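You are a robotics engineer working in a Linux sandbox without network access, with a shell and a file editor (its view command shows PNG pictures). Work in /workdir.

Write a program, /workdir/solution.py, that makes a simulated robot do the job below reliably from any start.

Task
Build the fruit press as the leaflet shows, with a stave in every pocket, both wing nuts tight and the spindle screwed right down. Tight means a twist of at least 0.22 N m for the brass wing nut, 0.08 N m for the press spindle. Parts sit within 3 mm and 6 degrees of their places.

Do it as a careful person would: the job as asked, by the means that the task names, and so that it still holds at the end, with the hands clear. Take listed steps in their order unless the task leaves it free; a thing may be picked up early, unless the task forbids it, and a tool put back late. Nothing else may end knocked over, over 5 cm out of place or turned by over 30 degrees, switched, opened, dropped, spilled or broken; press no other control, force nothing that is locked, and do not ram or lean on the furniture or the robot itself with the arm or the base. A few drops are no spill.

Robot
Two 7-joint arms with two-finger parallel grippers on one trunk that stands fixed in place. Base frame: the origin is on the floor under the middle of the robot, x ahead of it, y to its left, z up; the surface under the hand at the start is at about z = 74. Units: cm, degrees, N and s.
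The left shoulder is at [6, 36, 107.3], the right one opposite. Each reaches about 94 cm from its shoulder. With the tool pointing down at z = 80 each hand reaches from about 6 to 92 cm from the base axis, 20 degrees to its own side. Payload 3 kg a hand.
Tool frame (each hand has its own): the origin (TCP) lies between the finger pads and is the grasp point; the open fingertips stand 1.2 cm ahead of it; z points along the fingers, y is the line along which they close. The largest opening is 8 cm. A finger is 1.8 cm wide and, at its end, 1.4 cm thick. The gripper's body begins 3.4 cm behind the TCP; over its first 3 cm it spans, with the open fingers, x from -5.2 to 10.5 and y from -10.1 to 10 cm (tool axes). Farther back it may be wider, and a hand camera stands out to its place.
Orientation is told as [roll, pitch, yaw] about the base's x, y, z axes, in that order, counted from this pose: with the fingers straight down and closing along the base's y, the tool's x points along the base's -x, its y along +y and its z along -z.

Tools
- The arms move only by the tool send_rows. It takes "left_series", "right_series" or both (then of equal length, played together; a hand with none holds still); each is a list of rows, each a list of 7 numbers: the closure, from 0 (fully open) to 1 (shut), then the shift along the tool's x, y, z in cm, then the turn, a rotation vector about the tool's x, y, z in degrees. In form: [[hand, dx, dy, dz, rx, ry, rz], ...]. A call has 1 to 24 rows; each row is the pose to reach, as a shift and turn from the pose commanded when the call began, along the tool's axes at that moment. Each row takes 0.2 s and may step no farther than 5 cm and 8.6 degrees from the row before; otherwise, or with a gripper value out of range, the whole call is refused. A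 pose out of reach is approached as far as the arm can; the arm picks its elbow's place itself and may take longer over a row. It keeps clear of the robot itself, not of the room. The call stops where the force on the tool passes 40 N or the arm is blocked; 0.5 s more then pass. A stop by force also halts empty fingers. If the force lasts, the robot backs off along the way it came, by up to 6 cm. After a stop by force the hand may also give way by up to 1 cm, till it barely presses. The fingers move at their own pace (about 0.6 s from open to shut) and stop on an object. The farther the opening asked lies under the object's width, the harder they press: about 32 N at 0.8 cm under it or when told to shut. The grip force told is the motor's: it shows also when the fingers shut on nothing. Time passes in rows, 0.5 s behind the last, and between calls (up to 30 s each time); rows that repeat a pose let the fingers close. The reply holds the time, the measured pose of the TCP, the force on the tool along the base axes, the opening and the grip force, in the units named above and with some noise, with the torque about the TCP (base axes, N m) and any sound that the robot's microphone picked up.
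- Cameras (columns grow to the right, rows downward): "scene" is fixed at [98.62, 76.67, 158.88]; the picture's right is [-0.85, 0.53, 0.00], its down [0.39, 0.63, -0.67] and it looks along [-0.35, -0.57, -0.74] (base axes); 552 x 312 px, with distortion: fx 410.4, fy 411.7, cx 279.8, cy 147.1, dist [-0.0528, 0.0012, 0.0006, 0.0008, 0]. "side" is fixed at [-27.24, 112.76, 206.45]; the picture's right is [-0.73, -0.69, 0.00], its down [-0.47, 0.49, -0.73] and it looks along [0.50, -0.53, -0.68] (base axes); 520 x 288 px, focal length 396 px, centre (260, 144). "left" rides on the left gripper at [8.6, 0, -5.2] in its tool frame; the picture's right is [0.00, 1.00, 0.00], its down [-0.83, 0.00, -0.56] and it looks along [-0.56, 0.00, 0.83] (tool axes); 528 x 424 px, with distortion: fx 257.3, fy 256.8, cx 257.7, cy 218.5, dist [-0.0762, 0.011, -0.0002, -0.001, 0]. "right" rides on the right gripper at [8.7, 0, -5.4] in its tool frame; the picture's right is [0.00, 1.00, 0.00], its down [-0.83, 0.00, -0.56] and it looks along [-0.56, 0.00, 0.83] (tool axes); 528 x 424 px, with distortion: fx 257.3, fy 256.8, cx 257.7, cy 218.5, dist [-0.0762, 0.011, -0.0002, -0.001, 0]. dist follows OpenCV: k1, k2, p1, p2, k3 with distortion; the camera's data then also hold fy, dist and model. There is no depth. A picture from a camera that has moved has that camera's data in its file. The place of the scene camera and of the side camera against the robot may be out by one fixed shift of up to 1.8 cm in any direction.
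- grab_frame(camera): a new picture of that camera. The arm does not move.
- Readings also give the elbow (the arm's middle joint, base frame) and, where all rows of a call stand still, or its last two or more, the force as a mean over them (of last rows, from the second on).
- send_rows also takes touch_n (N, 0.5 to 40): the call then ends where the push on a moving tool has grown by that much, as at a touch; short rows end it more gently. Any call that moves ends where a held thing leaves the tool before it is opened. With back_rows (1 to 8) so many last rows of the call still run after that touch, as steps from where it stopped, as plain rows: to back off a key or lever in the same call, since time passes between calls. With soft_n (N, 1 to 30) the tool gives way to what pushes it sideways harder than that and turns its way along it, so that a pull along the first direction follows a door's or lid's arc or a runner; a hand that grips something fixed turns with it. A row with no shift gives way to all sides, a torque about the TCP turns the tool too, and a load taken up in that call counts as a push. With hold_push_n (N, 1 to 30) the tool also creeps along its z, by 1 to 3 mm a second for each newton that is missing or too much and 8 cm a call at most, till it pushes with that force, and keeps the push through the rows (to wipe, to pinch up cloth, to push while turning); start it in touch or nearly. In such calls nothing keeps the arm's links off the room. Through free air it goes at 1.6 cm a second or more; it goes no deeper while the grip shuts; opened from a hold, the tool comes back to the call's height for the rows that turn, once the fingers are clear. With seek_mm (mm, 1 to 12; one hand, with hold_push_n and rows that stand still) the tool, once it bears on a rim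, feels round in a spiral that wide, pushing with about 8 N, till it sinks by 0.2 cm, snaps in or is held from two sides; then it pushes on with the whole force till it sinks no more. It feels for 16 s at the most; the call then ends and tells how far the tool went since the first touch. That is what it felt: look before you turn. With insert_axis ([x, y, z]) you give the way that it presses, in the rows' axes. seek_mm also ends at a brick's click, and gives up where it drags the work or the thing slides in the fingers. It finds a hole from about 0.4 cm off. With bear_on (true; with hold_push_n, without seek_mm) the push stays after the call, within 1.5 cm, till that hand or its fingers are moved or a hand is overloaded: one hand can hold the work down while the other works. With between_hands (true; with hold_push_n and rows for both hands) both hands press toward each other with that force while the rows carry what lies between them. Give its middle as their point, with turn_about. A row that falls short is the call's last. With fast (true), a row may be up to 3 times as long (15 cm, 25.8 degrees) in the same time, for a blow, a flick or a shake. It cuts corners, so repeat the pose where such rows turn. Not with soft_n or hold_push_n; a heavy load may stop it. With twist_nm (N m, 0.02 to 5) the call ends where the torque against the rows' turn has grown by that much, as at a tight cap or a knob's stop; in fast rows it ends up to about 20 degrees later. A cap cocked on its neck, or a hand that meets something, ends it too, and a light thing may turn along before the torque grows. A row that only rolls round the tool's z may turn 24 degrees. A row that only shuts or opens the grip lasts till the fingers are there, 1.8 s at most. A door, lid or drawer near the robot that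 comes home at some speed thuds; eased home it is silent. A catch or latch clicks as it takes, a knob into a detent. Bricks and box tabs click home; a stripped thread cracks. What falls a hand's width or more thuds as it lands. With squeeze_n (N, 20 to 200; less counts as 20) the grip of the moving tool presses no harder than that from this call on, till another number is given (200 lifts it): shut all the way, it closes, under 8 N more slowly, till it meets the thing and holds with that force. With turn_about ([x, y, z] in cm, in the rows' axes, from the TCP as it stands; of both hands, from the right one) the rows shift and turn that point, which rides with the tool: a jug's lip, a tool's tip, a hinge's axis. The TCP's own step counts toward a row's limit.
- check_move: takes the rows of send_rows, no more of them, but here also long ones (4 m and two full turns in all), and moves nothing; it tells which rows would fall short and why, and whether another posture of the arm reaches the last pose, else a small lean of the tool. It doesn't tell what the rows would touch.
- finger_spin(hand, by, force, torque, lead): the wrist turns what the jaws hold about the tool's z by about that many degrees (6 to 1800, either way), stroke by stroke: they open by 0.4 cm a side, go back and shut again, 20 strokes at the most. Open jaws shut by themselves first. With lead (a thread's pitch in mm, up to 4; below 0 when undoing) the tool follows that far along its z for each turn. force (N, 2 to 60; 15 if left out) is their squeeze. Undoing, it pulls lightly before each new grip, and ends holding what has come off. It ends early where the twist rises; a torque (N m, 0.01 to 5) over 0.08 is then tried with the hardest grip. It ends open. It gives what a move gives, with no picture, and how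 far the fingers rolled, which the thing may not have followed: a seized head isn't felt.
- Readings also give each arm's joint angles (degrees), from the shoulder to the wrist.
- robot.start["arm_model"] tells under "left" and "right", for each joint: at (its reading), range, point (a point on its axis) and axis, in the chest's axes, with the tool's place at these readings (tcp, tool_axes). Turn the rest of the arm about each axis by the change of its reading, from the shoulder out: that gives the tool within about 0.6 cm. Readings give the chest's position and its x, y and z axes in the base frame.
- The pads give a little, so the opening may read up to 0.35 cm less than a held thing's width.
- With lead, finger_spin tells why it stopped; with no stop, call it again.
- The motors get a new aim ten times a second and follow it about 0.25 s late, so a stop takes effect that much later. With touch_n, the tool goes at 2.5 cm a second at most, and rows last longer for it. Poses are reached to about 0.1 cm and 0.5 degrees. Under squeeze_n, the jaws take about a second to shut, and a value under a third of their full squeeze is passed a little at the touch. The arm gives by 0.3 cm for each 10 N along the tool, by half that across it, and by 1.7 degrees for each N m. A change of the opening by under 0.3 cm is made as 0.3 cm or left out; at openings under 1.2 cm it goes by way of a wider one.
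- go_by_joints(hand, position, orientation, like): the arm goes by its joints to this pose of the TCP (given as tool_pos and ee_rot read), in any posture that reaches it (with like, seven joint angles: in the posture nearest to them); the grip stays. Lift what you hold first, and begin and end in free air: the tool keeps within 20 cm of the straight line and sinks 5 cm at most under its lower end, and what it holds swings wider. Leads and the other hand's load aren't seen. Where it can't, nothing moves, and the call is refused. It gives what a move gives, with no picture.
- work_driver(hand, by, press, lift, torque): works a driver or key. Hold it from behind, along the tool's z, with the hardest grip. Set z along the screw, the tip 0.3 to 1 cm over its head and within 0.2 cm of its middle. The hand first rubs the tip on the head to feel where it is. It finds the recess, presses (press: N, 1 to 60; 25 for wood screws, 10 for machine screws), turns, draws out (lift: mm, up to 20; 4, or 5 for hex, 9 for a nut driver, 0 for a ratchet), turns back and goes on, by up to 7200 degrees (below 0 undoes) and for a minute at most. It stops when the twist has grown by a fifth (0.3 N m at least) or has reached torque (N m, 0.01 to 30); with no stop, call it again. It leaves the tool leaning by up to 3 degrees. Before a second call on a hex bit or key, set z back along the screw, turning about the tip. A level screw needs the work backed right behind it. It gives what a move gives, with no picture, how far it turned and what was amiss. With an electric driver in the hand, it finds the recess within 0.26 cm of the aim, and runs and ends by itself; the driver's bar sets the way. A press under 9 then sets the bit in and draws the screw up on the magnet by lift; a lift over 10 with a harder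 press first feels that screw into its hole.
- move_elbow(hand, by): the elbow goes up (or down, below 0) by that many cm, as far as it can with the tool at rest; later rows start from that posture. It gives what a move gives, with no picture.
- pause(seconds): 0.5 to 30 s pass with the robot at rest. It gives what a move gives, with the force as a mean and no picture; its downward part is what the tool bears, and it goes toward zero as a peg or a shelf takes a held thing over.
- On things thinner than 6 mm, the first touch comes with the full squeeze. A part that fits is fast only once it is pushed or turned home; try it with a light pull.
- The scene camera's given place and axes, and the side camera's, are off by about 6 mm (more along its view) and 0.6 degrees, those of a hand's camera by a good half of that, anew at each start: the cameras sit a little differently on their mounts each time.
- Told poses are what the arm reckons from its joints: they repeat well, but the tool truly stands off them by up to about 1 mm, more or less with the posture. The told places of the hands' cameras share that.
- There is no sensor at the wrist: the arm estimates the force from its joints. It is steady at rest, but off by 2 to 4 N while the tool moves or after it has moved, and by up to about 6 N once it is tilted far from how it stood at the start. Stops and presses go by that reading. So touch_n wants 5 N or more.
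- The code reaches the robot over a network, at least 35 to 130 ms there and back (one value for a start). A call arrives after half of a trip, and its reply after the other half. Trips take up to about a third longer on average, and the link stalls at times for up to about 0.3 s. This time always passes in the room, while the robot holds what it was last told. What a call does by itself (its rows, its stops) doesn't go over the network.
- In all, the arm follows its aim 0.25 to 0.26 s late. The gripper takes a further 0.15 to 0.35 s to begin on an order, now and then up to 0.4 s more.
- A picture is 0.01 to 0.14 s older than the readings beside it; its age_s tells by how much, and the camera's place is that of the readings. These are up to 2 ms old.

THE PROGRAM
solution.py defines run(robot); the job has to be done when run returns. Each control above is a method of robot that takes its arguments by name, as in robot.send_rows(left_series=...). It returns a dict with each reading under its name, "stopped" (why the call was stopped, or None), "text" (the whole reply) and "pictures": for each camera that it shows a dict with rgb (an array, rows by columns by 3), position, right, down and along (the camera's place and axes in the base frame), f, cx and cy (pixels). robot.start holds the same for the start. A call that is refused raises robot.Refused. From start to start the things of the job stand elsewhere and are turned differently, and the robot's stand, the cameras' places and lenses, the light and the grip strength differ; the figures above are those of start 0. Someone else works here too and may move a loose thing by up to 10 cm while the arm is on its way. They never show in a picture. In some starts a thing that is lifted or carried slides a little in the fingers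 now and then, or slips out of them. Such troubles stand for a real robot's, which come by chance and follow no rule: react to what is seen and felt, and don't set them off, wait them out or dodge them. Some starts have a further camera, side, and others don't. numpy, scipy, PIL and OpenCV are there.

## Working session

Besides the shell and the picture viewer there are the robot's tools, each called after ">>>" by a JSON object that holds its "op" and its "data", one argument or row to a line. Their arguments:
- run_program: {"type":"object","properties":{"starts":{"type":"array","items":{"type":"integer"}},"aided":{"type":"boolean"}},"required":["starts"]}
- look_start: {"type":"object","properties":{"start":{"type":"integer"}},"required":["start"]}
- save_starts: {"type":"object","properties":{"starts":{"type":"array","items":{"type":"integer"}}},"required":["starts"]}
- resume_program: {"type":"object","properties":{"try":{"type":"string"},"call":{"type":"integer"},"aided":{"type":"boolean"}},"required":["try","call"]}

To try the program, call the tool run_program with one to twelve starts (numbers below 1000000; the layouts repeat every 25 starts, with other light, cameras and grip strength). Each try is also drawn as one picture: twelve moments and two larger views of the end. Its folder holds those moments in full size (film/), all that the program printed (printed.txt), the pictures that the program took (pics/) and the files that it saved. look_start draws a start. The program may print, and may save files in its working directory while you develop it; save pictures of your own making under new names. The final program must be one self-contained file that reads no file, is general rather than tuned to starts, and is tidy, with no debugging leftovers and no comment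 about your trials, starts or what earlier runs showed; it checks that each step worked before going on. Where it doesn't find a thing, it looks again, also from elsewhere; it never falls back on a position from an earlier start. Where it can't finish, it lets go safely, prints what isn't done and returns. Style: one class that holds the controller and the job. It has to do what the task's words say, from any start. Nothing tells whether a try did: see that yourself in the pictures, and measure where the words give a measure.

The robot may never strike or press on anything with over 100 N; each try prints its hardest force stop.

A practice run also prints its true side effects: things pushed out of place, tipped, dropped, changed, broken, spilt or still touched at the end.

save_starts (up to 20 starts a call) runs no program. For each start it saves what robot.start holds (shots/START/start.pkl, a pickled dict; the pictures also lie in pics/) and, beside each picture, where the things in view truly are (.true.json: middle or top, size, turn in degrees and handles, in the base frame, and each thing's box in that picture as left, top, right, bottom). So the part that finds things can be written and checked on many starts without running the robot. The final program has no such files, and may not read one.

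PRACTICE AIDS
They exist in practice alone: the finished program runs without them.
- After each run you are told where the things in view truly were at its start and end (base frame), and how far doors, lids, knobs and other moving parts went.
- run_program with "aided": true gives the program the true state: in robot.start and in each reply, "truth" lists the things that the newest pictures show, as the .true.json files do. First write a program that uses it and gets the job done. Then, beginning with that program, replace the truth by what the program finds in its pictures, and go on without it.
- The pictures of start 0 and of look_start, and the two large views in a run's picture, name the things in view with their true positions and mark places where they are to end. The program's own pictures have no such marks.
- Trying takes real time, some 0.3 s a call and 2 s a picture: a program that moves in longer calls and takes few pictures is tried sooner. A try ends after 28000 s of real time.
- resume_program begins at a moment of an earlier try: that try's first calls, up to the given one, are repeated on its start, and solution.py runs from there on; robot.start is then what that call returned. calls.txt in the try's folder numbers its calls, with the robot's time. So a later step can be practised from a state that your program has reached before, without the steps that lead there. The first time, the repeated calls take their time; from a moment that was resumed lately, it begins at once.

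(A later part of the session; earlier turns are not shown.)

```bash
cd /workdir && cat tmp/c1.py; echo ------; cat tmp/dry.py; echo -----; cat src/5_*.py; ls runs/073_start206 | head -50; tail -n 30 runs/073_start206/log.txt
```

```text
exec(open('dev/off.py').read())
b=PressBuilder.__new__(PressBuilder); b.__dict__.update(pickle.load(open('runs/073_start206/state_lay_out.pkl','rb')))
th=b.things['drain']; th.pose=upright(92.97,23.45,74)
T=b.terrain('drain'); R=[]
def why(h,tool,gap):
    P=arm_points(h,tool,gap); c=P[:,2]-T.slim[cells(P)]; nh=len(hand_points(round(gap,1))); k=c[nh:].argmin()+nh; j=c[:nh].argmin()
    return f'slack {slack(h,tool):.2f} hand {c[j]:.2f} {P[j].round(1)} arm {c[k]:.2f} {P[k].round(1)} cost {awkwardness(h,tool,gap,T):.1f}'
for yaw in (150,165,180,195):
  for pitch in (36,40,44,48,52):
    print(yaw,pitch,why('left',th.pose@tool_at((0,0,2.1),yaw,pitch),5.6))
------
# dry run of the planning from the state after prepare_pan
exec(open('/workdir/dev/off.py').read())
def dry(f,seed):
    rng=np.random.default_rng(seed)
    b=PressBuilder.__new__(PressBuilder); b.__dict__.update(pickle.load(open(f,'rb'))); log=[]
    for t in b.things.values(): t.misses=[]
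    def take(name,plan):
        b.things[name].carrier=None; b.load=SimpleNamespace(name=name,hand=plan.hand,hold=inverse(plan.grasp.tool),grasp=plan.grasp)
    def set_down(goal):
        n=b.load.name; log.append(f'move {n} {b.things[n].pose[:2,3].round()}->{goal[:2,3].round()}'); b.things[n].pose=goal; b.load=None
    def drag(name):
        p=b.plan_drag(name); log.append(f'DRAG {name} {None if p is None else p[2].round()}')
        if p is None: raise RuntimeError('boxed')
        b.shift(name,frame(p[2])@b.things[name].pose)
    def stand(name,base,goals,depth,full):
        g=b.fetch(name,goals); b.load=None; b.note(name,b.things[name].kind,raised(g,depth-full),base); log.append('stand '+base)
    b.take,b.set_down,b.drag_clear,b.stand=take,set_down,drag,stand
    try:
        b.lay_out(); log.append('|')
        for name in SEATS:
            th=b.things[name]
            if th.kind=='stave':
                b.note(name,'stave',b.seats(name)[0],'pan'); continue
            if seed and rng.random()<0.5 and not th.carrier and (name!='spindle' or lean_of(th.pose)>45):
                T=b.terrain(name)
                for _ in range(30):
                    p=th.pose.copy(); c=p[:3,3]*(1,1,0); q=frame(c+rng.uniform(3,10)*heading(rng.uniform(0,360)))@upright(yaw=rng.uniform(-90,90))@frame(-c)@p
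                    P=transform(q,SOLIDS[th.kind])
                    if T.distance[cells(P)].min()>0.8 and P[:,0].min()>b.front and P[:,1].min()>b.sides[0] and P[:,1].max()<b.sides[1]:
                        th.pose=q; log.append(f'[{name} at {q[:2,3].round()}]'); break
            pickle.dump({k:v for k,v in b.__dict__.items() if not callable(v)},open(f'tmp/dry_{os.getpid()}.pkl','wb'))
            if name=='spindle' and lean_of(th.pose)>45: stand(name,'pan',b.spindle_seats('pan',SPINDLE_FOOT),SPINDLE_FOOT,THREAD_DEPTH)
            g=b.fetch(name,b.seats(name),fitting_grasps(th.kind)); b.load=None; b.note(name,th.kind,g,'pan')
    except RuntimeError as e:
        log.append('FAIL '+str(e)); os.rename(f'tmp/dry_{os.getpid()}.pkl',f'tmp/fail_{f.split("/")[1]}_{seed}.pkl')
    return log

a,z=map(int,sys.argv[1:3])
for seed in range(a,z):
  for f in sys.argv[3:]:
    t=time.time(); l=dry(f,seed and seed*1000+int(f.split('start')[1].split('/')[0])); print(f.split('/')[1],seed,f'{time.time()-t:.0f}s','; '.join(l),flush=True)
-----

class PressBuilder:
    """Moves the arms, keeps track of the things on the table and does the job.

    A step that finds that something went wrong raises RuntimeError; it is then tried again from a new look.
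    """

    def __init__(self, robot):
        self.robot, self.reading = robot, robot.start
        self.aim = {hand: self.tool(hand) for hand in SHOULDERS}
        self.opening = {hand: 8.0 for hand in SHOULDERS}
        self.lens = {hand: SimpleNamespace(place=transform(inverse(self.tool(hand)), robot.start["pictures"][hand]["position"]),
                                           mount=np.zeros(6), calibrated=False, table_hue=None) for hand in SHOULDERS}
        self.things = {}
        self.load = None
        self.front = self.sides = self.first_views = None

    # ------------------------------------------------------------ arms

    def tool(self, hand):
        axes = Rotation.from_euler("xyz", self.reading[hand + "_ee_rot"], degrees=True).as_matrix()
        return frame(self.reading[hand + "_tool_pos"], axes @ TOOL_DOWN)

    def gap(self, hand):
        return self.reading[hand + "_finger_gap"]

    def send(self, hand, steps, **options):
        """One call of rows, given as poses in the frame of the present aim; returns why it stopped."""
        rows = [[1 - self.opening[hand] / 8, *step[:3, 3].tolist(), *rotvec(step).tolist()] for step in steps]
        self.reading = self.robot.send_rows(**{hand + "_series": rows}, **options)
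        return self.reading["stopped"] or ("out of reach" if "out of reach" in self.reading["text"] else None)

    def follow(self, hand, poses, free=True, **options):
        """Takes the tool through closely spaced poses; returns why it stopped early, or None.

        In free air half of the error that remains is taken into the aim, so that the next move makes up for it.
        """
        while poses:
            start = self.aim[hand]
            steps = [inverse(start) @ pose for pose in poses[:24]]
            count = next((k for k, step in enumerate(steps) if np.linalg.norm(rotvec(step)) > 100), len(steps))
            stopped = self.send(hand, steps[:count], **options)
            reached, poses = poses[count - 1], poses[count:]
            if not stopped:
                self.aim[hand] = between(reached, self.tool(hand), 0.5) if free else reached
            elif "touch_n" in options and apart(start, reached) < 0.2:
                self.aim[hand] = raised(reached, self.tool(hand)[2, 3] - reached[2, 3])
            else:
                self.aim[hand] = self.tool(hand)
            self.check_load(hand)
            if stopped:
                return stopped
        return None

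    def check_load(self, hand):
        """Notices when the load has left the fingers; it is then to be looked for below the hand."""
        if self.load and self.load.hand == hand and (self.gap(hand) < 0.15 or "left the tool" in self.reading["text"]):
            thing, last = self.things[self.load.name], self.tool(hand) @ self.load.hold
            thing.pose = upright(*(last - thing.pose)[:2, 3]) @ thing.pose
            self.load, self.opening[hand] = None, 8.0
            self.lose(thing.name, f"the {thing.name} slipped out of the fingers")

    def path(self, hand, start, end, step=4.4):
        """Poses from start to end along a straight line, turning the way round that the wrist allows."""
        def wrist_yaw(pose):
            natural = bearing(pose[:3, 3] - SHOULDERS[hand]) + WRIST_MIDDLE[hand] + wrist_of(hand, pose)[1]
            return natural + wrapped(yaw_of(pose) - natural)
        first, last = wrist_yaw(start), wrist_yaw(end)
        level = [frame(pose[:3, 3], rotation(-UP * yaw) @ pose[:3, :3]) for pose, yaw in ((start, first), (end, last))]
        turn = math.hypot(last - first, np.linalg.norm(rotvec(level[1] @ inverse(level[0]))))
        count = max(1, math.ceil(np.linalg.norm(end[:3, 3] - start[:3, 3]) / step), math.ceil(turn / 7))
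        return [nudged(between(*level, share), np.r_[0, 0, 0, UP * (first + share * (last - first))])
                for share in np.arange(1, count + 1) / count]

    def move(self, hand, pose, step=4.4, **options):
        return self.follow(hand, self.path(hand, self.aim[hand], pose, step), **options)

    def settle(self, hand, pose, lever=0.0, within=0.045):
        """Goes to a nearby pose and corrects till a point that far ahead of the TCP is where it should be."""
        for _ in range(4):
            if self.move(hand, pose):
                raise RuntimeError("the hand was stopped on its way")
            miss = transform(self.tool(hand), UP * lever) - transform(pose, UP * lever)
            if np.linalg.norm(miss[:2]) < within:
                break

    def lower(self, hand, pose, force=8, step=0.25):
        """Goes straight down towards the pose till it touches; returns how far above it the tool stands."""
        self.move(hand, pose, step, free=False, touch_n=force)
        return self.tool(hand)[2, 3] - pose[2, 3]

    def roll(self, hand, angle, step=23, **options):
        """Turns the tool about its own axis, clockwise as it looks; tells whether it was stopped."""
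        count = max(1, math.ceil(abs(angle) / step))
        rows = [[1 - self.opening[hand] / 8, 0, 0, 0, 0, 0, angle * k / count] for k in range(1, count + 1)]
        self.reading = self.robot.send_rows(**{hand + "_series": rows}, **options)
        self.aim[hand] = self.tool(hand) if self.reading["stopped"] else self.aim[hand] @ upright(yaw=angle)
        return bool(self.reading["stopped"])

    def grip(self, hand, opening):
        self.opening[hand] = min(opening, 8.0)
        self.send(hand, [np.eye(4)])
        return self.gap(hand)

    def clearances(self, hand, tool, heights):
        """How far each point of the hand and its load is above a map of heights."""
        points = arm_points(hand, tool, max(self.opening[hand], self.gap(hand)))
        if self.load and self.load.hand == hand:
            points = np.vstack([points, transform(tool @ self.load.hold, SOLIDS[self.things[self.load.name].kind][::7])])
        return points[:, 2] - np.maximum(heights[cells(points)], TABLE)

    def headroom(self, hand, tool, terrain):
        return self.clearances(hand, tool, terrain.wide).min()

    def travel(self, hand, goal):
        """Up, across above everything on the way, and down to the goal."""
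        self.park("left" if hand == "right" else "right")
        self.go(hand, goal)

    def go(self, hand, goal):
        terrain = self.terrain()
        for _ in range(3):
            start = self.aim[hand]
            way = [start] + self.path(hand, start, goal)
            for _ in range(2):
                needed = max(pose[2, 3] + 2.0 - self.headroom(hand, pose, terrain) for pose in way)
                way = [within_reach(hand, raised(pose, max(0.0, needed - pose[2, 3]))) for pose in way]
            across = [pose for a, b in zip(way, way[1:]) for pose in self.path(hand, a, b, 4.6)]
            poses = self.path(hand, start, way[0]) + way[:1] + across + way[-1:] + self.path(hand, way[-1], goal)
            stopped = self.follow(hand, poses)
            if not stopped:
                return
            if stopped != "out of reach":
                break
        raise RuntimeError(f"the {hand} hand was stopped on its way: {stopped}")

    def swivel(self, hand):
        """How far the upper arm has rolled; as that grows, the shoulder runs out of range."""
        return abs(self.reading[hand + "_joint angles"][2])

    def park(self, hand):
        """Takes a hand out of the way, and there brings its elbow back up."""
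        rest = tool_at((40, SHOULDERS[hand][1] * 1.35, 103), 0)
        if apart(self.aim[hand], rest) > 1:
            self.go(hand, rest)
        if self.swivel(hand) > 25:
            with contextlib.suppress(self.robot.Refused):
                self.reading = self.robot.go_by_joints(hand=hand, position=rest[:3, 3].tolist(), orientation=[0, 0, 0], like=ELBOW_UP)
                self.aim[hand] = self.tool(hand) if self.reading["stopped"] else rest
                self.check_load(hand)

calls.txt
film
film.png
log.txt
pics
printed.txt
solution.py
state_fit_partdrain.pkl
state_lay_out.pkl
state_prepare_pan.pkl
state_survey.pkl
state_withdraw.pkl
v001_right.pkl
v002_right.pkl
v003_left.pkl
v004_left.pkl
v005_right.pkl
v006_right.pkl
v007_right.pkl
v008_right.pkl
v009_right.pkl
v010_left.pkl
v011_left.pkl
v012_left.pkl
v013_left.pkl
v014_left.pkl
v015_left.pkl
v016_left.pkl
v017_left.pkl
v018_left.pkl
v019_left.pkl
v020_left.pkl
v021_left.pkl
v022_left.pkl
v023_left.pkl
v024_right.pkl
v025_right.pkl
v026_right.pkl
v027_right.pkl
v028_right.pkl
v029_right.pkl
v030_right.pkl
v031_right.pkl
v032_right.pkl
v033_right.pkl
v034_right.pkl
v035_right.pkl
v036_right.pkl
v037_right.pkl
v038_left.pkl
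  DRAG drain at [92.97 23.45 74.    0.    0.  ] NONE
Trouble: the drain is boxed in.
     v73 fit share 0.71 moved [ 0.   -0.02  0.  ] [0. 0. 0.] 
     v73 fit share 0.71 moved [ 0.   -0.02  0.  ] [0. 0. 0.] 
     v73 fit share 0.71 moved [ 0.   -0.02  0.  ] [0. 0. 0.] 
     v75 fit share 0.78 moved [0.01 0.02 0.  ] [0. 0. 0.] 
     v75 fit share 0.78 moved [0.01 0.02 0.  ] [0. 0. 0.] 
     v75 fit share 0.78 moved [0.01 0.02 0.  ] [0. 0. 0.] 
  DRAG drain at [92.98 23.45 74.    0.    0.  ] NONE
Trouble: the drain is boxed in.
     v79 fit share 0.77 moved [-0.01 -0.    0.  ] [0. 0. 0.] 
     v79 fit share 0.77 moved [-0.01 -0.    0.  ] [0. 0. 0.] 
     v79 fit share 0.78 moved [-0.01 -0.    0.  ] [0. 0. 0.] 
     v81 fit share 0.76 moved [-0.01  0.01  0.  ] [0. 0. 0.] 
     v81 fit share 0.76 moved [-0.01  0.01  0.  ] [0. 0. 0.] 
     v81 fit share 0.76 moved [-0.01  0.01  0.  ] [0. 0. 0.] 
  DRAG drain at [92.96 23.45 74.    0.    0.  ] NONE
Trouble: the drain is boxed in.
     v85 fit share 0.76 moved [ 0.01 -0.01  0.  ] [0. 0. 0.] 
     v85 fit share 0.76 moved [ 0.01 -0.01  0.  ] [0. 0. 0.] 
     v85 fit share 0.76 moved [ 0.01 -0.01  0.  ] [0. 0. 0.] 
     v87 fit share 0.75 moved [-0.  0.  0.] [0. 0. 0.] 
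     v87 fit share 0.75 moved [-0.  0.  0.] [0. 0. 0.] 
     v87 fit share 0.75 moved [-0.  0.  0.] [0. 0. 0.] 
  DRAG drain at [92.96 23.44 74.    0.    0.  ] NONE
Trouble: the drain is boxed in.
== STATE fit_partdrain after call 298
===== withdraw () c 298 t 532.7 v 87
== STATE withdraw after call 299
Not done: drain, stave 1, stave 2, stave 3, stave 4, stave 5, stave 6, stave 7, stave 8, stave 9, stave 10, stave 11, stave 12, hoop, plate, beam, first nut, second nut, spindle.
```

```bash
cd /workdir && cat src/8_*.py src/9_*.py
```

```text
    # ------------------------------------------------------------ the job

    def pan_room(self, pose, terrain):
        outline = SOLIDS["pan"][SOLIDS["pan"][:, 2] == 0][::6]
        points = transform(pose, outline)
        return terrain.distance[cells(points)].min(), points[:, 0].min() - self.front

    def workplace(self, cleared=()):
        """The easiest slide of the pan to where the left hand reaches every pocket, the right hand both posts, and the
        loose parts can still be taken; those named are to be cleared out of its way. None if there is no such slide."""
        pan, others, with_pan = self.things["pan"].pose, self.terrain("pan", *cleared), self.terrain(*cleared)

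        def cost(pose):
            posts = transform(pose, [(POST, 0, 0), (-POST, 0, 0)])
            right = np.linalg.norm((posts - SHOULDERS["right"])[:, :2], axis=1).max()
            left = np.linalg.norm((pose[:3, 3] - SHOULDERS["left"])[:2]) + POCKET_RADIUS
            room, edge = self.pan_room(pose, others)
            if max(right, left) > 78.5 or edge < 0.5:
                return math.inf
            return (0.4 * max(0, right - 73) ** 2 + 0.4 * max(0, left - 73) ** 2 + 0.5 * max(0, 6 - room) ** 2 + max(0, 3 - edge) ** 2
                    + 0.25 * apart(pose, pan) + abs(wrapped(yaw_of(pose) - yaw_of(pan))) / 20 + 3 * (pose is not pan))

        goals = [pan] + [nudged(pan, np.r_[dx, dy, 0, 0, 0, turn])
                         for dx in range(-26, 5, 2) for dy in range(-16, 13, 2) for turn in range(-90, 91, 15)]
        costs, tight = np.array([cost(goal) for goal in goals]), min(1.5, self.pan_room(pan, others)[0] - 0.2)
        holds = [(grasp.cost + awkwardness(hand, pan @ grasp.tool, grasp.opening, with_pan), hand, grasp)
                 for hand in SHOULDERS for grasp in grasps_of("pan")]
        holds = sorted((hold for hold in holds if hold[0] < math.inf), key=lambda hold: hold[0])
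        loose = [name for name in SEATS if not self.things[name].carrier and name not in cleared and self.takeable(name, self.terrain("pan", name))]
        for k in np.argsort(costs)[:min(400, (costs < 40).sum())]:
            way = [between(pan, goals[k], share) for share in np.linspace(0, 1, 16)]
            if min(self.pan_room(pose, others)[0] for pose in way) < tight:
                continue
            hold = next((hold for hold in holds if all(awkwardness(hold[1], pose @ hold[2].tool, 6.0, others) < 5 for pose in way[::3])), None)
            if k and not hold:
                continue
            moved = SimpleNamespace(kind="pan", pose=goals[k])
            blocked = next((name for name in loose if not self.takeable(name, terrain_of(self.known("pan", name, *cleared) + [moved]))), None)
            if not blocked:
                return SimpleNamespace(hold=hold if k else None, goal=goals[k], way=way, cost=costs[k])
            loose.sort(key=lambda name: name != blocked)
        return None

    def draw_pan_in(self):
        """Pulls the pan by the near side of its wall, when it is too far off for a hand to get in between its posts."""
        pan, others, with_pan, pulls = self.things["pan"].pose, self.terrain("pan"), self.terrain(), []
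        for angle in range(15, 360, 30):
            goal = pan @ frame(5 * heading(angle))
            for hand in SHOULDERS:
                for yaw in (angle + 90, angle - 90):
                    grasp = SimpleNamespace(tool=tool_at(6.0 * heading(angle) + (PAN_RIM - 0.05) * UP, yaw), opening=5.0)
                    cost = awkwardness(hand, pan @ grasp.tool, grasp.opening, with_pan) + max(0.0, 3 - self.pan_room(goal, others)[0])
                    pulls.append((cost - slack(hand, goal @ grasp.tool) / 4, hand, grasp, goal))
        cost, hand, grasp, goal = min(pulls, key=lambda pull: pull[0])
        if cost == math.inf:
            raise RuntimeError("the pan can't be reached")
        self.slide_pan(hand, grasp, goal, (0.0,), 0.6)

    def place_pan(self):
        """Takes the pan towards its workplace; tells whether it stood there already."""
        if not self.takeable("pan", self.terrain()):
            self.draw_pan_in()
        plan = self.workplace()
        if plan is None or plan.cost > 20:
            small = ("first nut", "second nut", "spindle")
            plan = self.workplace(small) or plan
            if plan is None:
                raise RuntimeError("there is no place for the pan that both hands reach")
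            swept = [SimpleNamespace(kind="pan", pose=pose) for pose in plan.way]
            distance = terrain_of(swept).distance
            for name in small:
                if distance[cells(transform(self.things[name].pose, SOLIDS[self.things[name].kind]))].min() < 4:
                    self.calibrate("right")
                    if not self.bring_near(name, None, None, terrain_of(self.known(name) + swept)):
                        raise RuntimeError(f"the {name} is in the pan's way")
        if plan.hold:
            self.slide_pan(*plan.hold[1:], plan.goal, (5.5, 6.0, 6.5, 8.0), 1.0)
        return not plan.hold

    def slide_pan(self, hand, grasp, goal, openings, lift):
        """Slides the pan with the fingers eased apart in its well or shut on its wall, taking much of its weight off the table."""
        pan = self.things["pan"]
        self.opening[hand] = 8.0
        self.travel(hand, raised(pan.pose @ grasp.tool, 13))
        self.confirm("pan", self.look(hand))
        self.opening[hand] = grasp.opening
        self.settle(hand, raised(pan.pose @ grasp.tool, 12))
        self.move(hand, raised(pan.pose @ grasp.tool, 3))
        if self.lower(hand, pan.pose @ grasp.tool, 10, 0.5) > 0.3:
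            self.move(hand, raised(self.aim[hand], 12))
            self.lose("pan", "the hand met something above the pan")
        for opening in openings:
            self.grip(hand, opening)
        self.move(hand, raised(self.aim[hand], lift), 0.3, free=False)
        steps = math.ceil(max(apart(pan.pose, goal) / 0.8, abs(wrapped(yaw_of(goal) - yaw_of(pan.pose))) / 3))
        hold = inverse(pan.pose) @ self.aim[hand]
        self.follow(hand, [between(pan.pose, goal, k / steps) @ hold for k in range(1, steps + 1)], free=False)
        self.move(hand, raised(self.aim[hand], -lift), 0.3, free=False)
        moved = self.tool(hand) @ inverse(grasp.tool)
        self.shift("pan", upright(*moved[:2, 3], TABLE, yaw_of(moved)))
        self.grip(hand, grasp.opening)
        self.move(hand, raised(self.aim[hand], 13))
        self.find("pan")

    def prepare_pan(self):
        """Slides the pan into reach, calibrates the cameras on it and measures the other things anew."""
        for _ in range(3):
            if self.place_pan():
                break
        for hand in SHOULDERS:
            self.calibrate(hand)
        for name in ("beam", "hoop", "rack", "plate", "drain"):
            self.measure(name, self.first_views)
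        for name in ("block", "first nut", "second nut", "spindle"):
            if not self.inspect(name, 2):
                self.find(name)

    def seats(self, name):
        return [self.things["pan"].pose @ seat for seat in SEATS[name]]

    def terrain_at(self, name):
        """The table as it will be at a part's turn, with the parts before it in the press."""
        before = list(SEATS)[:list(SEATS).index(name)]
        return terrain_of(self.known(name, *before) + [SimpleNamespace(kind=self.things[part].kind, pose=self.seats(part)[0]) for part in before])

    def spindle_seats(self, base, depth):
        """The spindle's poses that deep in its block, or in the beam's nut on the pan."""
        top = BLOCK_TOP if base == "block" else POST_SHOULDER + BUSH_TOP
        return [self.things[base].pose @ upright(z=top - depth, yaw=yaw) for yaw in range(0, 360, 15)]

    def lay_out(self):
        """While there is still room, moves each part that the growing press would box in."""
        self.put_back()
        for name in 2 * ("first nut", "second nut", "spindle") + ("beam", "plate", "hoop"):
            thing, later = self.things[name], self.terrain_at(name)
            lying = name == "spindle" and lean_of(thing.pose) > 45
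            goals, grasps = (self.spindle_seats("pan", SPINDLE_FOOT), None) if lying else (self.seats(name), fitting_grasps(thing.kind))
            if self.plan(name, goals, grasps, terrain=later) or (lying or thing.kind not in THREADS) and self.takeable(name, later):
                continue
            if name == "spindle" and not lying:
                self.turn_in_block(later)
            else:
                self.bring_near(name, goals, grasps, later)

    def stand(self, name, base, goals, depth, full_depth):
        """Stands a part in a hole of the base, lowering it till it bears; a leaning hand draws back before it rises."""
        kind, holder = self.things[name].kind, self.things[base]
        seat = inverse(holder.pose) @ self.fetch(name, goals)
        hand = self.load.hand
        for x, y in SEARCH:
            self.present(base, seat, depth + 3)
            if self.insert(holder.pose @ seat @ upright(0.15 * x, 0.15 * y), depth, 6):
                self.lower(hand, raised(self.aim[hand], depth - full_depth - 0.1), 6, 0.1)
                self.load = None
                self.note(name, kind, raised(holder.pose @ seat, depth - full_depth), base)
                self.grip(hand, 5.0)
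                if lean_of(self.aim[hand]) > 10:
                    self.move(hand, frame(-4.5 * heading(bearing(self.aim[hand][:3, 2]))) @ self.aim[hand], 0.4)
                return self.move(hand, raised(self.aim[hand], 6))
        self.put_back()
        raise RuntimeError(f"the {name} does not go into the {base}")

    def turn_in_block(self, later):
        """Sets the standing spindle into its block anew, turned so that it can later be taken by its top."""
        goals = [goal for goal, rest in zip(self.spindle_seats("block", SPINDLE_FOOT), self.spindle_seats("block", HUB_BOTTOM))
                 if self.plan("spindle", self.seats("spindle"), fitting_grasps("spindle"), rest, later)]
        if self.plan("spindle", goals):
            self.stand("spindle", "block", goals, SPINDLE_FOOT, HUB_BOTTOM)

    def choose_stave(self, name):
        """Gives the name to the loose stave that is easiest to have; tells whether that one can go straight into its pocket."""
        self.put_back()
        loose = sorted((thing for thing in self.known() if thing.kind == "stave" and thing.carrier != "pan"), key=lambda thing: len(thing.misses))
        strays = [thing for thing in loose if not thing.carrier]
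        for thing in strays:
            if self.gap_to(["pan"], transform(thing.pose, SOLIDS["stave"])) < 1:
                self.bring_near(thing.name, None, None)
        ready = next((thing for thing in loose if self.plan(thing.name, self.seats(name), fitting_grasps("stave"))), None)
        named = self.things[name]
        chosen = ready or max(strays, key=lambda thing: self.takeable(thing.name, self.terrain(thing.name)), default=named)
        named.name, chosen.name = chosen.name, name
        self.things.update({thing.name: thing for thing in (named, chosen)})
        return bool(ready)

    def ready_stave(self, name):
        """Sees to it that the stave of that name stands upright: when only fallen ones are left, one is stood in the rack."""
        held = self.load and self.load.name == name
        if self.load.grasp.fits if held else self.fitted(name) or self.choose_stave(name):
            return
        if not held and not self.things[name].lost and not self.inspect(name, 3):
            self.lose(name, f"the {name} is not where it was seen")
        depth, others = 1.2, [thing.name for thing in self.known(name) if thing.kind == "stave"]
        goals = [raised(pose, RACK_TOP - RACK_FLOOR - depth) @ flip for base, pose in self.homes(name)
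                 if base == "rack" and self.gap_to(others, pose[None, :3, 3]) > 2 for flip in STAVE_FLIPS]
        self.stand(name, "rack", goals, depth, RACK_TOP - RACK_FLOOR)
        if not self.find(name) or not self.things[name].carrier:
            raise RuntimeError(f"the {name} does not stand in the rack")

    def fit_part(self, name):
        """Fetches a part, lowers it into its seat and lets go; where it lands on a rim, it tries a little aside."""
        pan, kind = self.things["pan"], self.things[name].kind
        if kind == "stave":
            self.ready_stave(name)
        if self.fitted(name):
            return
        height, depth, force = {"drain": (5, PAN_RIM - PAN_FLOOR, 8), "stave": (14, PAN_RIM - PAN_FLOOR, 8), "hoop": (7, HOOP_LIP, 8),
                                "plate": (12, 7.0, 8), "beam": (6, POST_TIP - POST_SHOULDER, 12)}[kind]
        seat = inverse(pan.pose) @ self.fetch(name, self.seats(name), fitting_grasps(kind))
        hand, aside = self.load.hand, (0, -8, 0) if kind == "beam" else 3 / POCKET_RADIUS * seat[:3, 3] * (1, 1, 0)
        for x, y in SEARCH:
            self.present("pan", seat, height, aside)
            if self.insert(pan.pose @ seat @ upright(0.12 * x, 0.12 * y), depth, force):
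                self.let_go()
                self.note(name, kind, pan.pose @ seat, "pan")
                if not self.shown_at(name, pan.pose @ seat, [self.look(hand)])[1]:
                    self.lose(name, f"the {name} is not seen in its place")
                return
        self.put_back()
        raise RuntimeError(f"the {name} does not go in")

    def right_nut(self, name):
        """Takes a nut that lies on its side by the tips of its wings, and tips it so far that it settles on its foot."""
        goals = [raised(spot @ frame(axes=rotation((-78, 0, 0))), 0.4) for spot in self.free_spots(name, self.terrain(name))[:80]]
        goal = self.fetch(name, goals)
        self.travel(self.load.hand, goal @ inverse(self.load.hold))
        self.let_go()
        if not self.find(name) or lean_of(self.things[name].pose) > 30:
            raise RuntimeError(f"the {name} does not stand on its foot")

    def fasten(self, name):
        thing = self.things[name]
        if name == "spindle" and (not self.load.grasp.fits if self.load else lean_of(thing.pose) > 45):
            if not self.load and not self.inspect("pan"):
                self.lose("pan", "the pan is not where it was seen")
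            self.stand(name, "pan", self.spindle_seats("pan", SPINDLE_FOOT), SPINDLE_FOOT, THREAD_DEPTH)
        elif not self.load and not thing.lost and lean_of(thing.pose) > 30:
            self.right_nut(name)
        self.screw_down(name, self.start_thread(name))

    def start_thread(self, name):
        """Sets a threaded part on its mate, unless it stands there already, and gets its thread to catch; returns the hand."""
        thing, pan, start = self.things[name], self.things["pan"], SEATS[name][0]
        seated, depth = self.fitted(name), THREADS[thing.kind].depth
        self.fetch(name, self.seats(name), fitting_grasps(thing.kind))
        hand = self.load.hand
        if seated:
            place = upright(*(pan.pose @ start)[:2, 3], thing.pose[2, 3], yaw_of(thing.pose))
            self.move(hand, place @ inverse(self.load.hold), 0.15, free=False)
            if self.catch_thread(name, place):
                return hand
        seat = start @ upright(yaw=STROKE_START - wrist_of(hand, pan.pose @ start @ inverse(self.load.hold))[1])
        for x, y in SEARCH:
            self.present("pan", seat, depth + 3.5)
            if self.insert(pan.pose @ seat @ upright(0.12 * x, 0.12 * y), depth, 6) and self.catch_thread(name, pan.pose @ start):
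                return hand
        self.put_back()
        raise RuntimeError(f"the thread of the {name} does not catch")

    def catch_thread(self, name, place):
        """Turns a threaded part under a light push and pulls at it: if it holds, it is noted at that place, and if not, it is lifted off."""
        hand, kind = self.load.hand, self.things[name].kind
        self.roll(hand, max(10.0, wrist_of(hand, self.aim[hand])[1] - STROKE_END), 15, hold_push_n=5, twist_nm=0.6)
        self.aim[hand] = self.tool(hand)
        self.send(hand, [np.eye(4)] * 2)
        if self.move(hand, raised(self.aim[hand], 1.0), 0.1, free=False, touch_n=9):
            yaw, self.load = yaw_of(self.tool(hand) @ self.load.hold), None
            self.note(name, kind, upright(*place[:3, 3], yaw), "pan")
            return True
        self.move(hand, raised(self.aim[hand], THREADS[kind].depth + 1), 0.5, free=False)
        return False

    def screw_down(self, name, hand):
        """Turns a part half a turn at a time till it is snug, then in small steps till it holds its twist.

        Between strokes the fingers rise over its handle.
        """
        thing, twist = self.things[name], 0.0
        grasp, thread = grasps_of(thing.kind)[0], THREADS[thing.kind]

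        def check(sound, trouble):
            if not sound:
                self.grip(hand, 4.5)
                self.move(hand, raised(self.aim[hand], 5))
                self.things["pan"].lost = True
                self.lose(name, trouble)

        for _ in range(30):
            stroke = 20 + (wrist_of(hand, thing.pose @ grasp.tool)[1] - STROKE_END - 20) % 180
            self.grip(hand, 4.5)
            if thread.rise:
                self.move(hand, raised(self.aim[hand], thread.rise))
            self.roll(hand, wrist_of(hand, self.aim[hand])[1] - STROKE_END - stroke)
            self.settle(hand, tool_at(transform(thing.pose, grasp.tool[:3, 3]), yaw_of(self.aim[hand])), within=0.08)
            check(abs(self.grip(hand, 0) - grasp.width + 0.1) < 0.4, f"the fingers missed the {name}")
            snug = twist > 0.15 or self.roll(hand, stroke, 10, twist_nm=0.33)
            sunk = thread.pitch * (stroke + STROKE_END - wrist_of(hand, self.tool(hand))[1]) / 360
            thing.pose = upright(*thing.pose[:2, 3], max(TABLE + thread.home, thing.pose[2, 3] - sunk), yaw_of(self.tool(hand)))
            check("force on the tool" not in self.reading["text"], f"the {name} pushed the hand aside")
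            for _ in range(5 * snug):
                twist = self.try_twist(hand)
                thing.pose = upright(*thing.pose[:3, 3], yaw_of(self.tool(hand)))
                if twist > thread.twist:
                    check(thing.pose[2, 3] - TABLE - thread.home < 3 * thread.pitch, f"the {name} is tight before it is down")
                    print(f"The {name} holds a twist of {twist:.2f} N m.")
                    return self.move(hand, raised(self.aim[hand], 5))
                self.grip(hand, 0)
        raise RuntimeError(f"the {name} does not get tight")

    def try_twist(self, hand):
        """Turns on a little and opens the fingers; the fall of the torque and the arm's springing back both tell the twist that was held."""
        self.roll(hand, 6, 2)
        torque, wound = self.reading[hand + "_torque"][2], self.tool(hand)
        self.grip(hand, 4.5)
        return (torque - self.reading[hand + "_torque"][2] + rotvec(inverse(wound) @ self.tool(hand))[2] / ARM_GIVE) / 2

    def check_hoop(self):
        """Nothing holds the hoop down: if it has been knocked askew since it was put on, it is set right by a lug.

        Under the beam it can only be tipped, so far that its high side clears the staves.
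        """
        hoop = self.things["hoop"]
        views = self.close_views(hoop.pose[:3, 3], 26)
        self.fit_pan(views)
        seat, cover = max(self.seats("hoop"), key=lambda seat: seat[:3, 0] @ hoop.pose[:3, 0]), self.cover(hoop.pose, "hoop")
        pose, share, _ = best_fit(fit(views, shape_of("hoop"), seat, (1, 1, 1, 8, 8, 8), (24, 18, 13, 9, 7, 5, 3, 2)[first:], cover=cover)
                                  for first in (5, 2, 0))
        if share < 0.5:
            raise RuntimeError("the hoop is not seen on the staves")
        if apart(pose, seat) > 0.35 or lean_of(pose) > 4:
            self.note("hoop", "hoop", pose, "pan")
            self.fetch("hoop", [seat], fitting_grasps("hoop"))
            tipped = nudged(seat, np.r_[0, 0, 0.8, 7 * unit(np.cross(UP, pose[:3, 2]))])
            for goal in (frame((pose - seat)[:3, 3] * (1, 1, 0)) @ tipped, tipped, seat):
                self.move(self.load.hand, goal @ inverse(self.load.hold), 0.15, free=False, touch_n=15)
            self.let_go()
            self.note("hoop", "hoop", seat, "pan")
            raise RuntimeError("the hoop was askew")

    def attempt(self, step, *arguments):
        """Does a step; after a mishap it finds again what was lost and starts the step anew. Tells whether it worked."""
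        for tries in range(9):
            try:
                for hand in SHOULDERS:
                    if self.swivel(hand) > 75:
                        self.park(hand)
                if tries % 4 == 3:
                    self.put_back()
                for name in [name for name, thing in self.things.items() if thing.lost and tries]:
                    self.find(name)
                step(*arguments)
                return True
            except (RuntimeError, self.robot.Refused) as trouble:
                print(f"Trouble: {trouble}.")
        return False

    def withdraw(self):
        self.put_back()
        for hand in SHOULDERS:
            self.park(hand)

    def build(self):
        ready = all(self.attempt(step) for step in (self.survey, self.prepare_pan, self.lay_out))
        undone = list(SEATS)
        while ready and undone and self.attempt(self.fasten if self.things[undone[0]].kind in THREADS else self.fit_part, undone[0]):
            print(f"The {undone.pop(0)} is in place.")
        if not undone and not self.attempt(self.check_hoop):
            undone.append("hoop")
        self.attempt(self.withdraw)
        print(f"Not done: {', '.join(undone)}." if undone else "The press is built.")


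def run(robot):
    PressBuilder(robot).build()
```

```bash
cd /workdir && cat dev/off.py; grep -n "drain" src/2_*.py src/1_*.py; head -n 60 runs/073_start206/log.txt; python3 tmp/c1.py; ls tmp/*/s.pkl | wc -l
```

```text
# offline helpers
import glob,pickle,json,sys,time
import os
_src=''.join(open(_f).read() for _f in sorted(glob.glob('/workdir/src/[0-9]*.py'))); _fn=f'/workdir/tmp/all.py'; open(_fn,'w').write(_src); exec(compile(_src,_fn,'exec'))
np.set_printoptions(precision=3,suppress=True,linewidth=170)
def toolof(r,h): return frame(r[h+'_tool_pos'],Rotation.from_euler('xyz',r[h+'_ee_rot'],degrees=True).as_matrix()@TOOL_DOWN)
def lenses(): return {h:SimpleNamespace(mount=np.zeros(6),table_hue=np.zeros(2)) for h in ('left','right')}
def loadv(f,ls=None):
    f=sorted(glob.glob(f))[0]; d=pickle.load(open(f,'rb')); h='left' if '_left' in f else 'right'
    if ls is None:
        l=SimpleNamespace(mount=d['mount'],table_hue=d['hue'])
    else: l=ls[h]
    l.place=d['place'] if 'place' in d else transform(inverse(toolof(d['read'],h)),d['pic']['position'])
    v=make_view(d['pic'],l,toolof(d['read'],h),d['read'][h+'_finger_gap']); v.hand=h; v.d=d; return v
def tile(ims,cols,out):
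    H=max(i.shape[0] for i in ims); W=max(i.shape[1] for i in ims)
    ims=[cv2.copyMakeBorder(i,0,H-i.shape[0],0,W-i.shape[1],0) for i in ims]
    while len(ims)%cols: ims.append(np.zeros_like(ims[0]))
    cv2.imwrite(out,np.vstack([np.hstack(ims[k:k+cols]) for k in range(0,len(ims),cols)]))
def draw(v,shape,pose,sc=3,pad=25,hidden=None):
    im=cv2.resize(v.rgb[:,:,::-1].astype(np.uint8),None,fx=sc,fy=sc,interpolation=cv2.INTER_CUBIC); U=[]; eye=camera_pose(v)[:3,3]
    for E,ch in shape(transform(inverse(pose),eye)):
        P=transform(pose,E[:,:3]); px=project(v,P); ok=in_sight(v,px)
        if hidden: ok&=~hidden(P,eye)
        uv=(px+0.5)*sc-0.5; U.append(uv[ok])
        for u,o in zip(uv,ok): cv2.circle(im,(int(round(u[0])),int(round(u[1]))),1,(0,255,0) if o else (255,0,0),-1)
    U=np.vstack(U)
    if not len(U): return im[:50,:50]
    lo=np.maximum(U.min(0)-pad,0).astype(int); hi=(U.max(0)+pad).astype(int)
    return im[lo[1]:hi[1],lo[0]:hi[0]]
def xyz(p): return np.r_[p[:3,3],yaw_of(p),lean_of(p)].round(2)
def loadp(run,n,ls):
    f=sorted(glob.glob(f'/workdir/runs/{run}/pics/{int(n):03d}_*.png'))[0]; h=f.split('_')[-1][:-4]; pic=json.load(open(f[:-3]+'json')); pic['rgb']=cv2.imread(f)[:,:,::-1].copy()
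    a,d,r=(np.array(pic[k]) for k in('along','down','right')); x=unit(-0.56*a-0.83*d); z=unit(0.83*a-0.56*d); R=np.c_[x,np.cross(z,x),z]
    ls[h].place=CAMERA; tool=frame(np.array(pic['position'])-R@CAMERA,R); v=make_view(pic,ls[h],tool,8.0); v.hand=h; return v
def picnums(run): return sorted({int(os.path.basename(f)[:3]) for f in glob.glob(f'/workdir/runs/{run}/pics/*.png')})[1:]
def overview_of(run):
    ls=lenses()
    V=[loadv(f'/workdir/runs/{run}/v{k:03d}_*.pkl') for k in (1,2,3,4)] if glob.glob(f'/workdir/runs/{run}/v001_*') else [loadp(run,n,ls) for n in picnums(run)[:4]]
    for k in (0,2):
        V[k+1].lens=V[k].lens; V[k].lens.table_hue=table_hue(V[k:k+2])
    return V
src/2_shapes.py:27:    "drain": (upright(z=PAN_FLOOR), 15),
src/2_shapes.py:147:    if kind == "drain":
src/2_shapes.py:219:    if kind == "drain":
src/2_shapes.py:244:FLAT = ("drain", "hoop", "plate", "beam")
src/2_shapes.py:245:ROOM = {"beam": 1, "hoop": 4, "rack": 5, "plate": 3, "block": 2.5, "drain": 3.5, "nut": 0.7, "lying spindle": 0.1}
src/2_shapes.py:246:COLOURS = {"drain": "steel", "stave": "wood", "hoop": "red", "plate": "yellow", "beam": "red", "nut": "yellow", "spindle": "steel",
src/2_shapes.py:248:SYMMETRY = {"pan": 360, "hoop": 180, "beam": 180, "plate": 0, "drain": 0, "nut": 180, "block": 90, "rack": 180,
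src/2_shapes.py:271:    "drain": [tube_points(0, 4.35, 0, 0.4), tube_points(0, 1.8, 0, DRAIN_TOP)],
src/1_geometry.py:1:"""Builds the fruit press: pan, drain plate, twelve staves, hoop, pressure plate, beam, wing nuts, spindle.
===== survey () c 0 t 0.0 v 0
     v4 fit share 0.85 moved [ 0.57 -0.09  0.  ] [0.   0.   2.77] 
     v4 fit share 0.87 moved [0.33 0.91 0.  ] [0.   0.   2.77] 
     v4 fit share 0.87 moved [-0.18  0.41  0.  ] [ 0.    0.   -1.22] 
     v7 fit share 0.93 moved [ 0.03 -0.4   0.  ] [  0.     0.   -13.63] 
     v7 fit share 0.92 moved [ 0.04 -0.4   0.  ] [  0.     0.   -13.55] 
     v7 fit share 0.93 moved [ 0.03 -0.4   0.  ] [  0.     0.   -13.56] 
     v8 fit share 0.78 moved [-0.35 -0.17  0.  ] [0.   0.   2.28] 
     v8 fit share 0.80 moved [-0.35 -0.17  0.  ] [0.   0.   2.23] 
     v8 fit share 0.82 moved [-0.35 -0.17  0.  ] [0.   0.   2.18] 
     v9 fit share 0.63 moved [-0.34  0.04  0.07] [0.   0.   0.96] 
     v9 fit share 0.65 moved [-0.37  0.05  0.1 ] [ 0.    0.   -2.23] 
     v9 fit share 0.65 moved [-0.39  0.07  0.12] [ 0.    0.   -1.48] 
     v9 fit share 0.64 moved [-0.3  -0.03  0.06] [0.   0.   6.08] 
     v9 fit share 0.87 moved [-0.37  0.05  0.13] [ 0.    0.   12.16] 
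     v9 fit share 0.87 moved [-0.37  0.05  0.13] [ 0.    0.   12.16] 
     v9 fit share 0.87 moved [-0.37  0.05  0.12] [ 0.    0.   -1.83] 
     v9 fit share 0.87 moved [-0.37  0.05  0.12] [ 0.    0.   -1.84] 
     v9 fit share 0.87 moved [-0.37  0.05  0.12] [ 0.    0.   -1.84] 
     v9 fit share 0.44 moved [-0.17 -0.06 -0.03] [ 0.    0.   -2.51] 
     v9 fit share 0.54 moved [-0.12 -0.11  0.11] [  0.     0.   -10.92] 
     v9 fit share 0.87 moved [-0.37  0.05  0.12] [  0.     0.   -15.83] 
     v9 fit share 0.64 moved [-0.38  0.07  0.1 ] [0.   0.   0.93] 
     v9 fit share 0.64 moved [-0.39  0.07  0.09] [0.   0.   2.54] 
     v9 fit share 0.68 moved [-0.39  0.07  0.1 ] [0.   0.   2.33] 
== STATE survey after call 30
===== prepare_pan () c 30 t 51.1 v 9
     v10 fit share 0.21 moved [ 0.1  -0.01  0.  ] [ 0.    0.   -0.05] [-0.01 -0.01  0.04 -0.03  0.27  0.19]
     v10 fit share 0.93 moved [-0.19  0.56  0.  ] [ 0.    0.   -0.08] 
     v10 fit share 0.93 moved [-0.1   0.43  0.  ] [ 0.    0.   -0.14] [-0.02  0.02  0.13 -0.23 -0.06 -0.03]
     v10 fit share 0.99 moved [-0.07  0.07  0.  ] [ 0.    0.   -0.15] [-0.    0.02 -0.07  0.13  0.03  0.02]
     v10 fit share 0.99 moved [-0.15  0.18  0.  ] [ 0.   0.  -0.1] [-0.    0.03 -0.06  0.13  0.03  0.02]
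    pan True [72.56  1.78 74.    6.54  0.  ]
    lower left 0.02 err [-0.04  0.  ] [ 0.06  0.08 -0.14] c40 t68.4 l [ 72.52   1.78  78.67 -38.6    0.1 ] F[-1.0, -0.6, -0.8] M[0.13, -0.11, -0.08] gap 3.16
     v12 fit share 0.59 moved [0.61 0.01 0.  ] [0.   0.   1.16] 
     v12 fit share 0.52 moved [-0.37 -0.47  0.  ] [ 0.    0.   -3.14] 
     v12 fit share 0.60 moved [0.11 0.01 0.  ] [ 0.    0.   -2.78] 
     v13 fit share 0.98 moved [-0.11 -0.09  0.  ] [0.   0.   0.22] [ 0.01  0.01  0.04  0.11 -0.04 -0.02]
     v13 fit share 0.95 moved [-0.1  -0.02  0.  ] [0.   0.   0.15] 
     v13 fit share 0.93 moved [ 0.14 -0.17  0.  ] [0.   0.   0.26] [ 0.01 -0.04  0.31 -0.39 -0.13 -0.05]
     v13 fit share 0.98 moved [-0.02 -0.08  0.  ] [0.   0.   0.07] [ 0.01 -0.    0.03  0.11 -0.04 -0.02]
     v13 fit share 0.98 moved [-0.24  0.06  0.  ] [ 0.    0.   -0.04] [-0.    0.02  0.04  0.11 -0.04 -0.02]
    pan True [ 64.25   4.76  74.   -38.62   0.  ]
     v14 fit share 0.27 moved [ 0.09 -0.    0.  ] [0.  0.  0.2] [-0.01 -0.    0.03 -0.09  0.53  0.36]
     v14 fit share 0.96 moved [0.15 0.7  0.  ] [0.   0.   0.07] 
     v14 fit share 0.96 moved [0.18 0.7  0.  ] [0.   0.   0.09] [-0.02  0.06  0.09  0.25  0.08  0.06]
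     v14 fit share 0.98 moved [-0.01  0.02  0.  ] [ 0.    0.   -0.07] [ 0.    0.01 -0.04  0.05 -0.04 -0.03]
     v14 fit share 0.98 moved [-0.03  0.03  0.  ] [ 0.    0.   -0.09] [ 0.    0.01 -0.04  0.05 -0.04 -0.03]
    pan True [ 64.39   5.48  74.   -38.62   0.  ]
    lower left 0.01 err [0.1  0.02] [-0.01  0.1   0.02] c64 t118.1 l [ 64.49   5.5   78.66 -83.6    0.1 ] F[-0.9, -1.8, -0.6] M[0.25, -0.15, -0.02] gap 3.25
     v16 fit share 0.65 moved [0.71 0.08 0.  ] [0.   0.   1.47] 
     v16 fit share 0.65 moved [ 0.45 -0.42  0.  ] [0.  0.  0.9] 
     v16 fit share 0.56 moved [ 0.23 -0.89  0.  ] [ 0.   0.  -0.6] 
     v17 fit share 0.96 moved [-0.1  -0.05  0.  ] [ 0.    0.   -0.32] [ 0.01  0.    0.06  0.15 -0.04 -0.02]
     v17 fit share 0.94 moved [-0.02 -0.05  0.  ] [ 0.    0.   -0.34] 
     v17 fit share 0.94 moved [ 0.04 -0.13  0.  ] [ 0.    0.   -0.27] [ 0.01 -0.03  0.29 -0.11 -0.17 -0.07]
     v17 fit share 0.96 moved [-0.09 -0.01  0.  ] [0.   0.   0.02] [ 0.    0.    0.06  0.15 -0.04 -0.02]
     v17 fit share 0.96 moved [-0.13  0.07  0.  ] [ 0.    0.   -0.05] [-0.    0.01  0.06  0.15 -0.04 -0.02]
    pan True [ 63.61   4.47  74.   -50.85   0.  ]
     v23 fit share 0.45 moved [-0.11  0.07  0.  ] [ 0.    0.   -0.01] [-0.1   0.05 -0.05  0.16 -0.05 -0.05]
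150 36 slack -99.00 hand 0.60 [91.6 21.  74.6] arm -2.69 [70.8 40.4 80.8] cost inf
150 40 slack -99.00 hand 0.60 [91.6 21.  74.6] arm -3.86 [70.3 37.  79.6] cost inf
150 44 slack -99.00 hand 0.61 [91.7 20.9 74.6] arm -8.40 [70.  37.4 75.1] cost inf
150 48 slack -99.00 hand 0.63 [91.8 20.9 74.6] arm -12.86 [70.1 35.6 70.6] cost inf
150 52 slack -99.00 hand 0.59 [88.8 29.3 74.6] arm -15.29 [69.4 31.9 68.2] cost inf
165 36 slack -0.08 hand 0.60 [92.2 20.8 74.6] arm 1.15 [68.5 26.4 84.7] cost inf
165 40 slack 0.27 hand 0.60 [92.3 20.7 74.6] arm -0.78 [68.4 27.1 82.7] cost inf
165 44 slack 0.48 hand 0.61 [92.4 20.7 74.6] arm -2.60 [68.4 27.  80.9] cost inf
165 48 slack 0.55 hand 0.63 [92.5 20.7 74.6] arm -4.32 [68.5 26.7 79.2] cost inf
165 52 slack -99.00 hand 0.59 [87.5 28.  74.6] arm -5.95 [68.8 26.7 77.5] cost inf
180 36 slack -0.10 hand 0.60 [92.9 20.6 74.6] arm 1.08 [67.7 24.4 84.6] cost inf
180 40 slack 0.25 hand 0.60 [93.1 20.6 74.6] arm -1.58 [68.4 24.4 81.9] cost inf
180 44 slack 0.47 hand 0.61 [93.2 20.6 74.6] arm -3.82 [68.5 24.8 79.7] cost inf
180 48 slack 0.55 hand 0.63 [93.3 20.6 74.6] arm -8.35 [68.2 24.7 75.1] cost inf
180 52 slack 0.50 hand 0.59 [86.5 26.4 74.6] arm -17.62 [67.4 25.6 65.9] cost inf
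195 36 slack -0.55 hand 0.60 [93.7 20.7 74.6] arm 1.47 [68.8 26.8 85. ] cost inf
195 40 slack -0.16 hand 0.60 [93.8 20.8 74.6] arm -0.08 [70.  16.2 73.9] cost inf
195 44 slack 0.13 hand 0.61 [93.9 20.8 74.6] arm -2.24 [69.1 18.1 71.8] cost inf
195 48 slack 0.34 hand 0.63 [94.  20.8 74.6] arm -4.86 [67.8 24.3 78.6] cost inf
195 52 slack 0.46 hand 0.59 [85.9 24.7 74.6] arm -11.28 [67.5 24.3 72.2] cost inf
25
```

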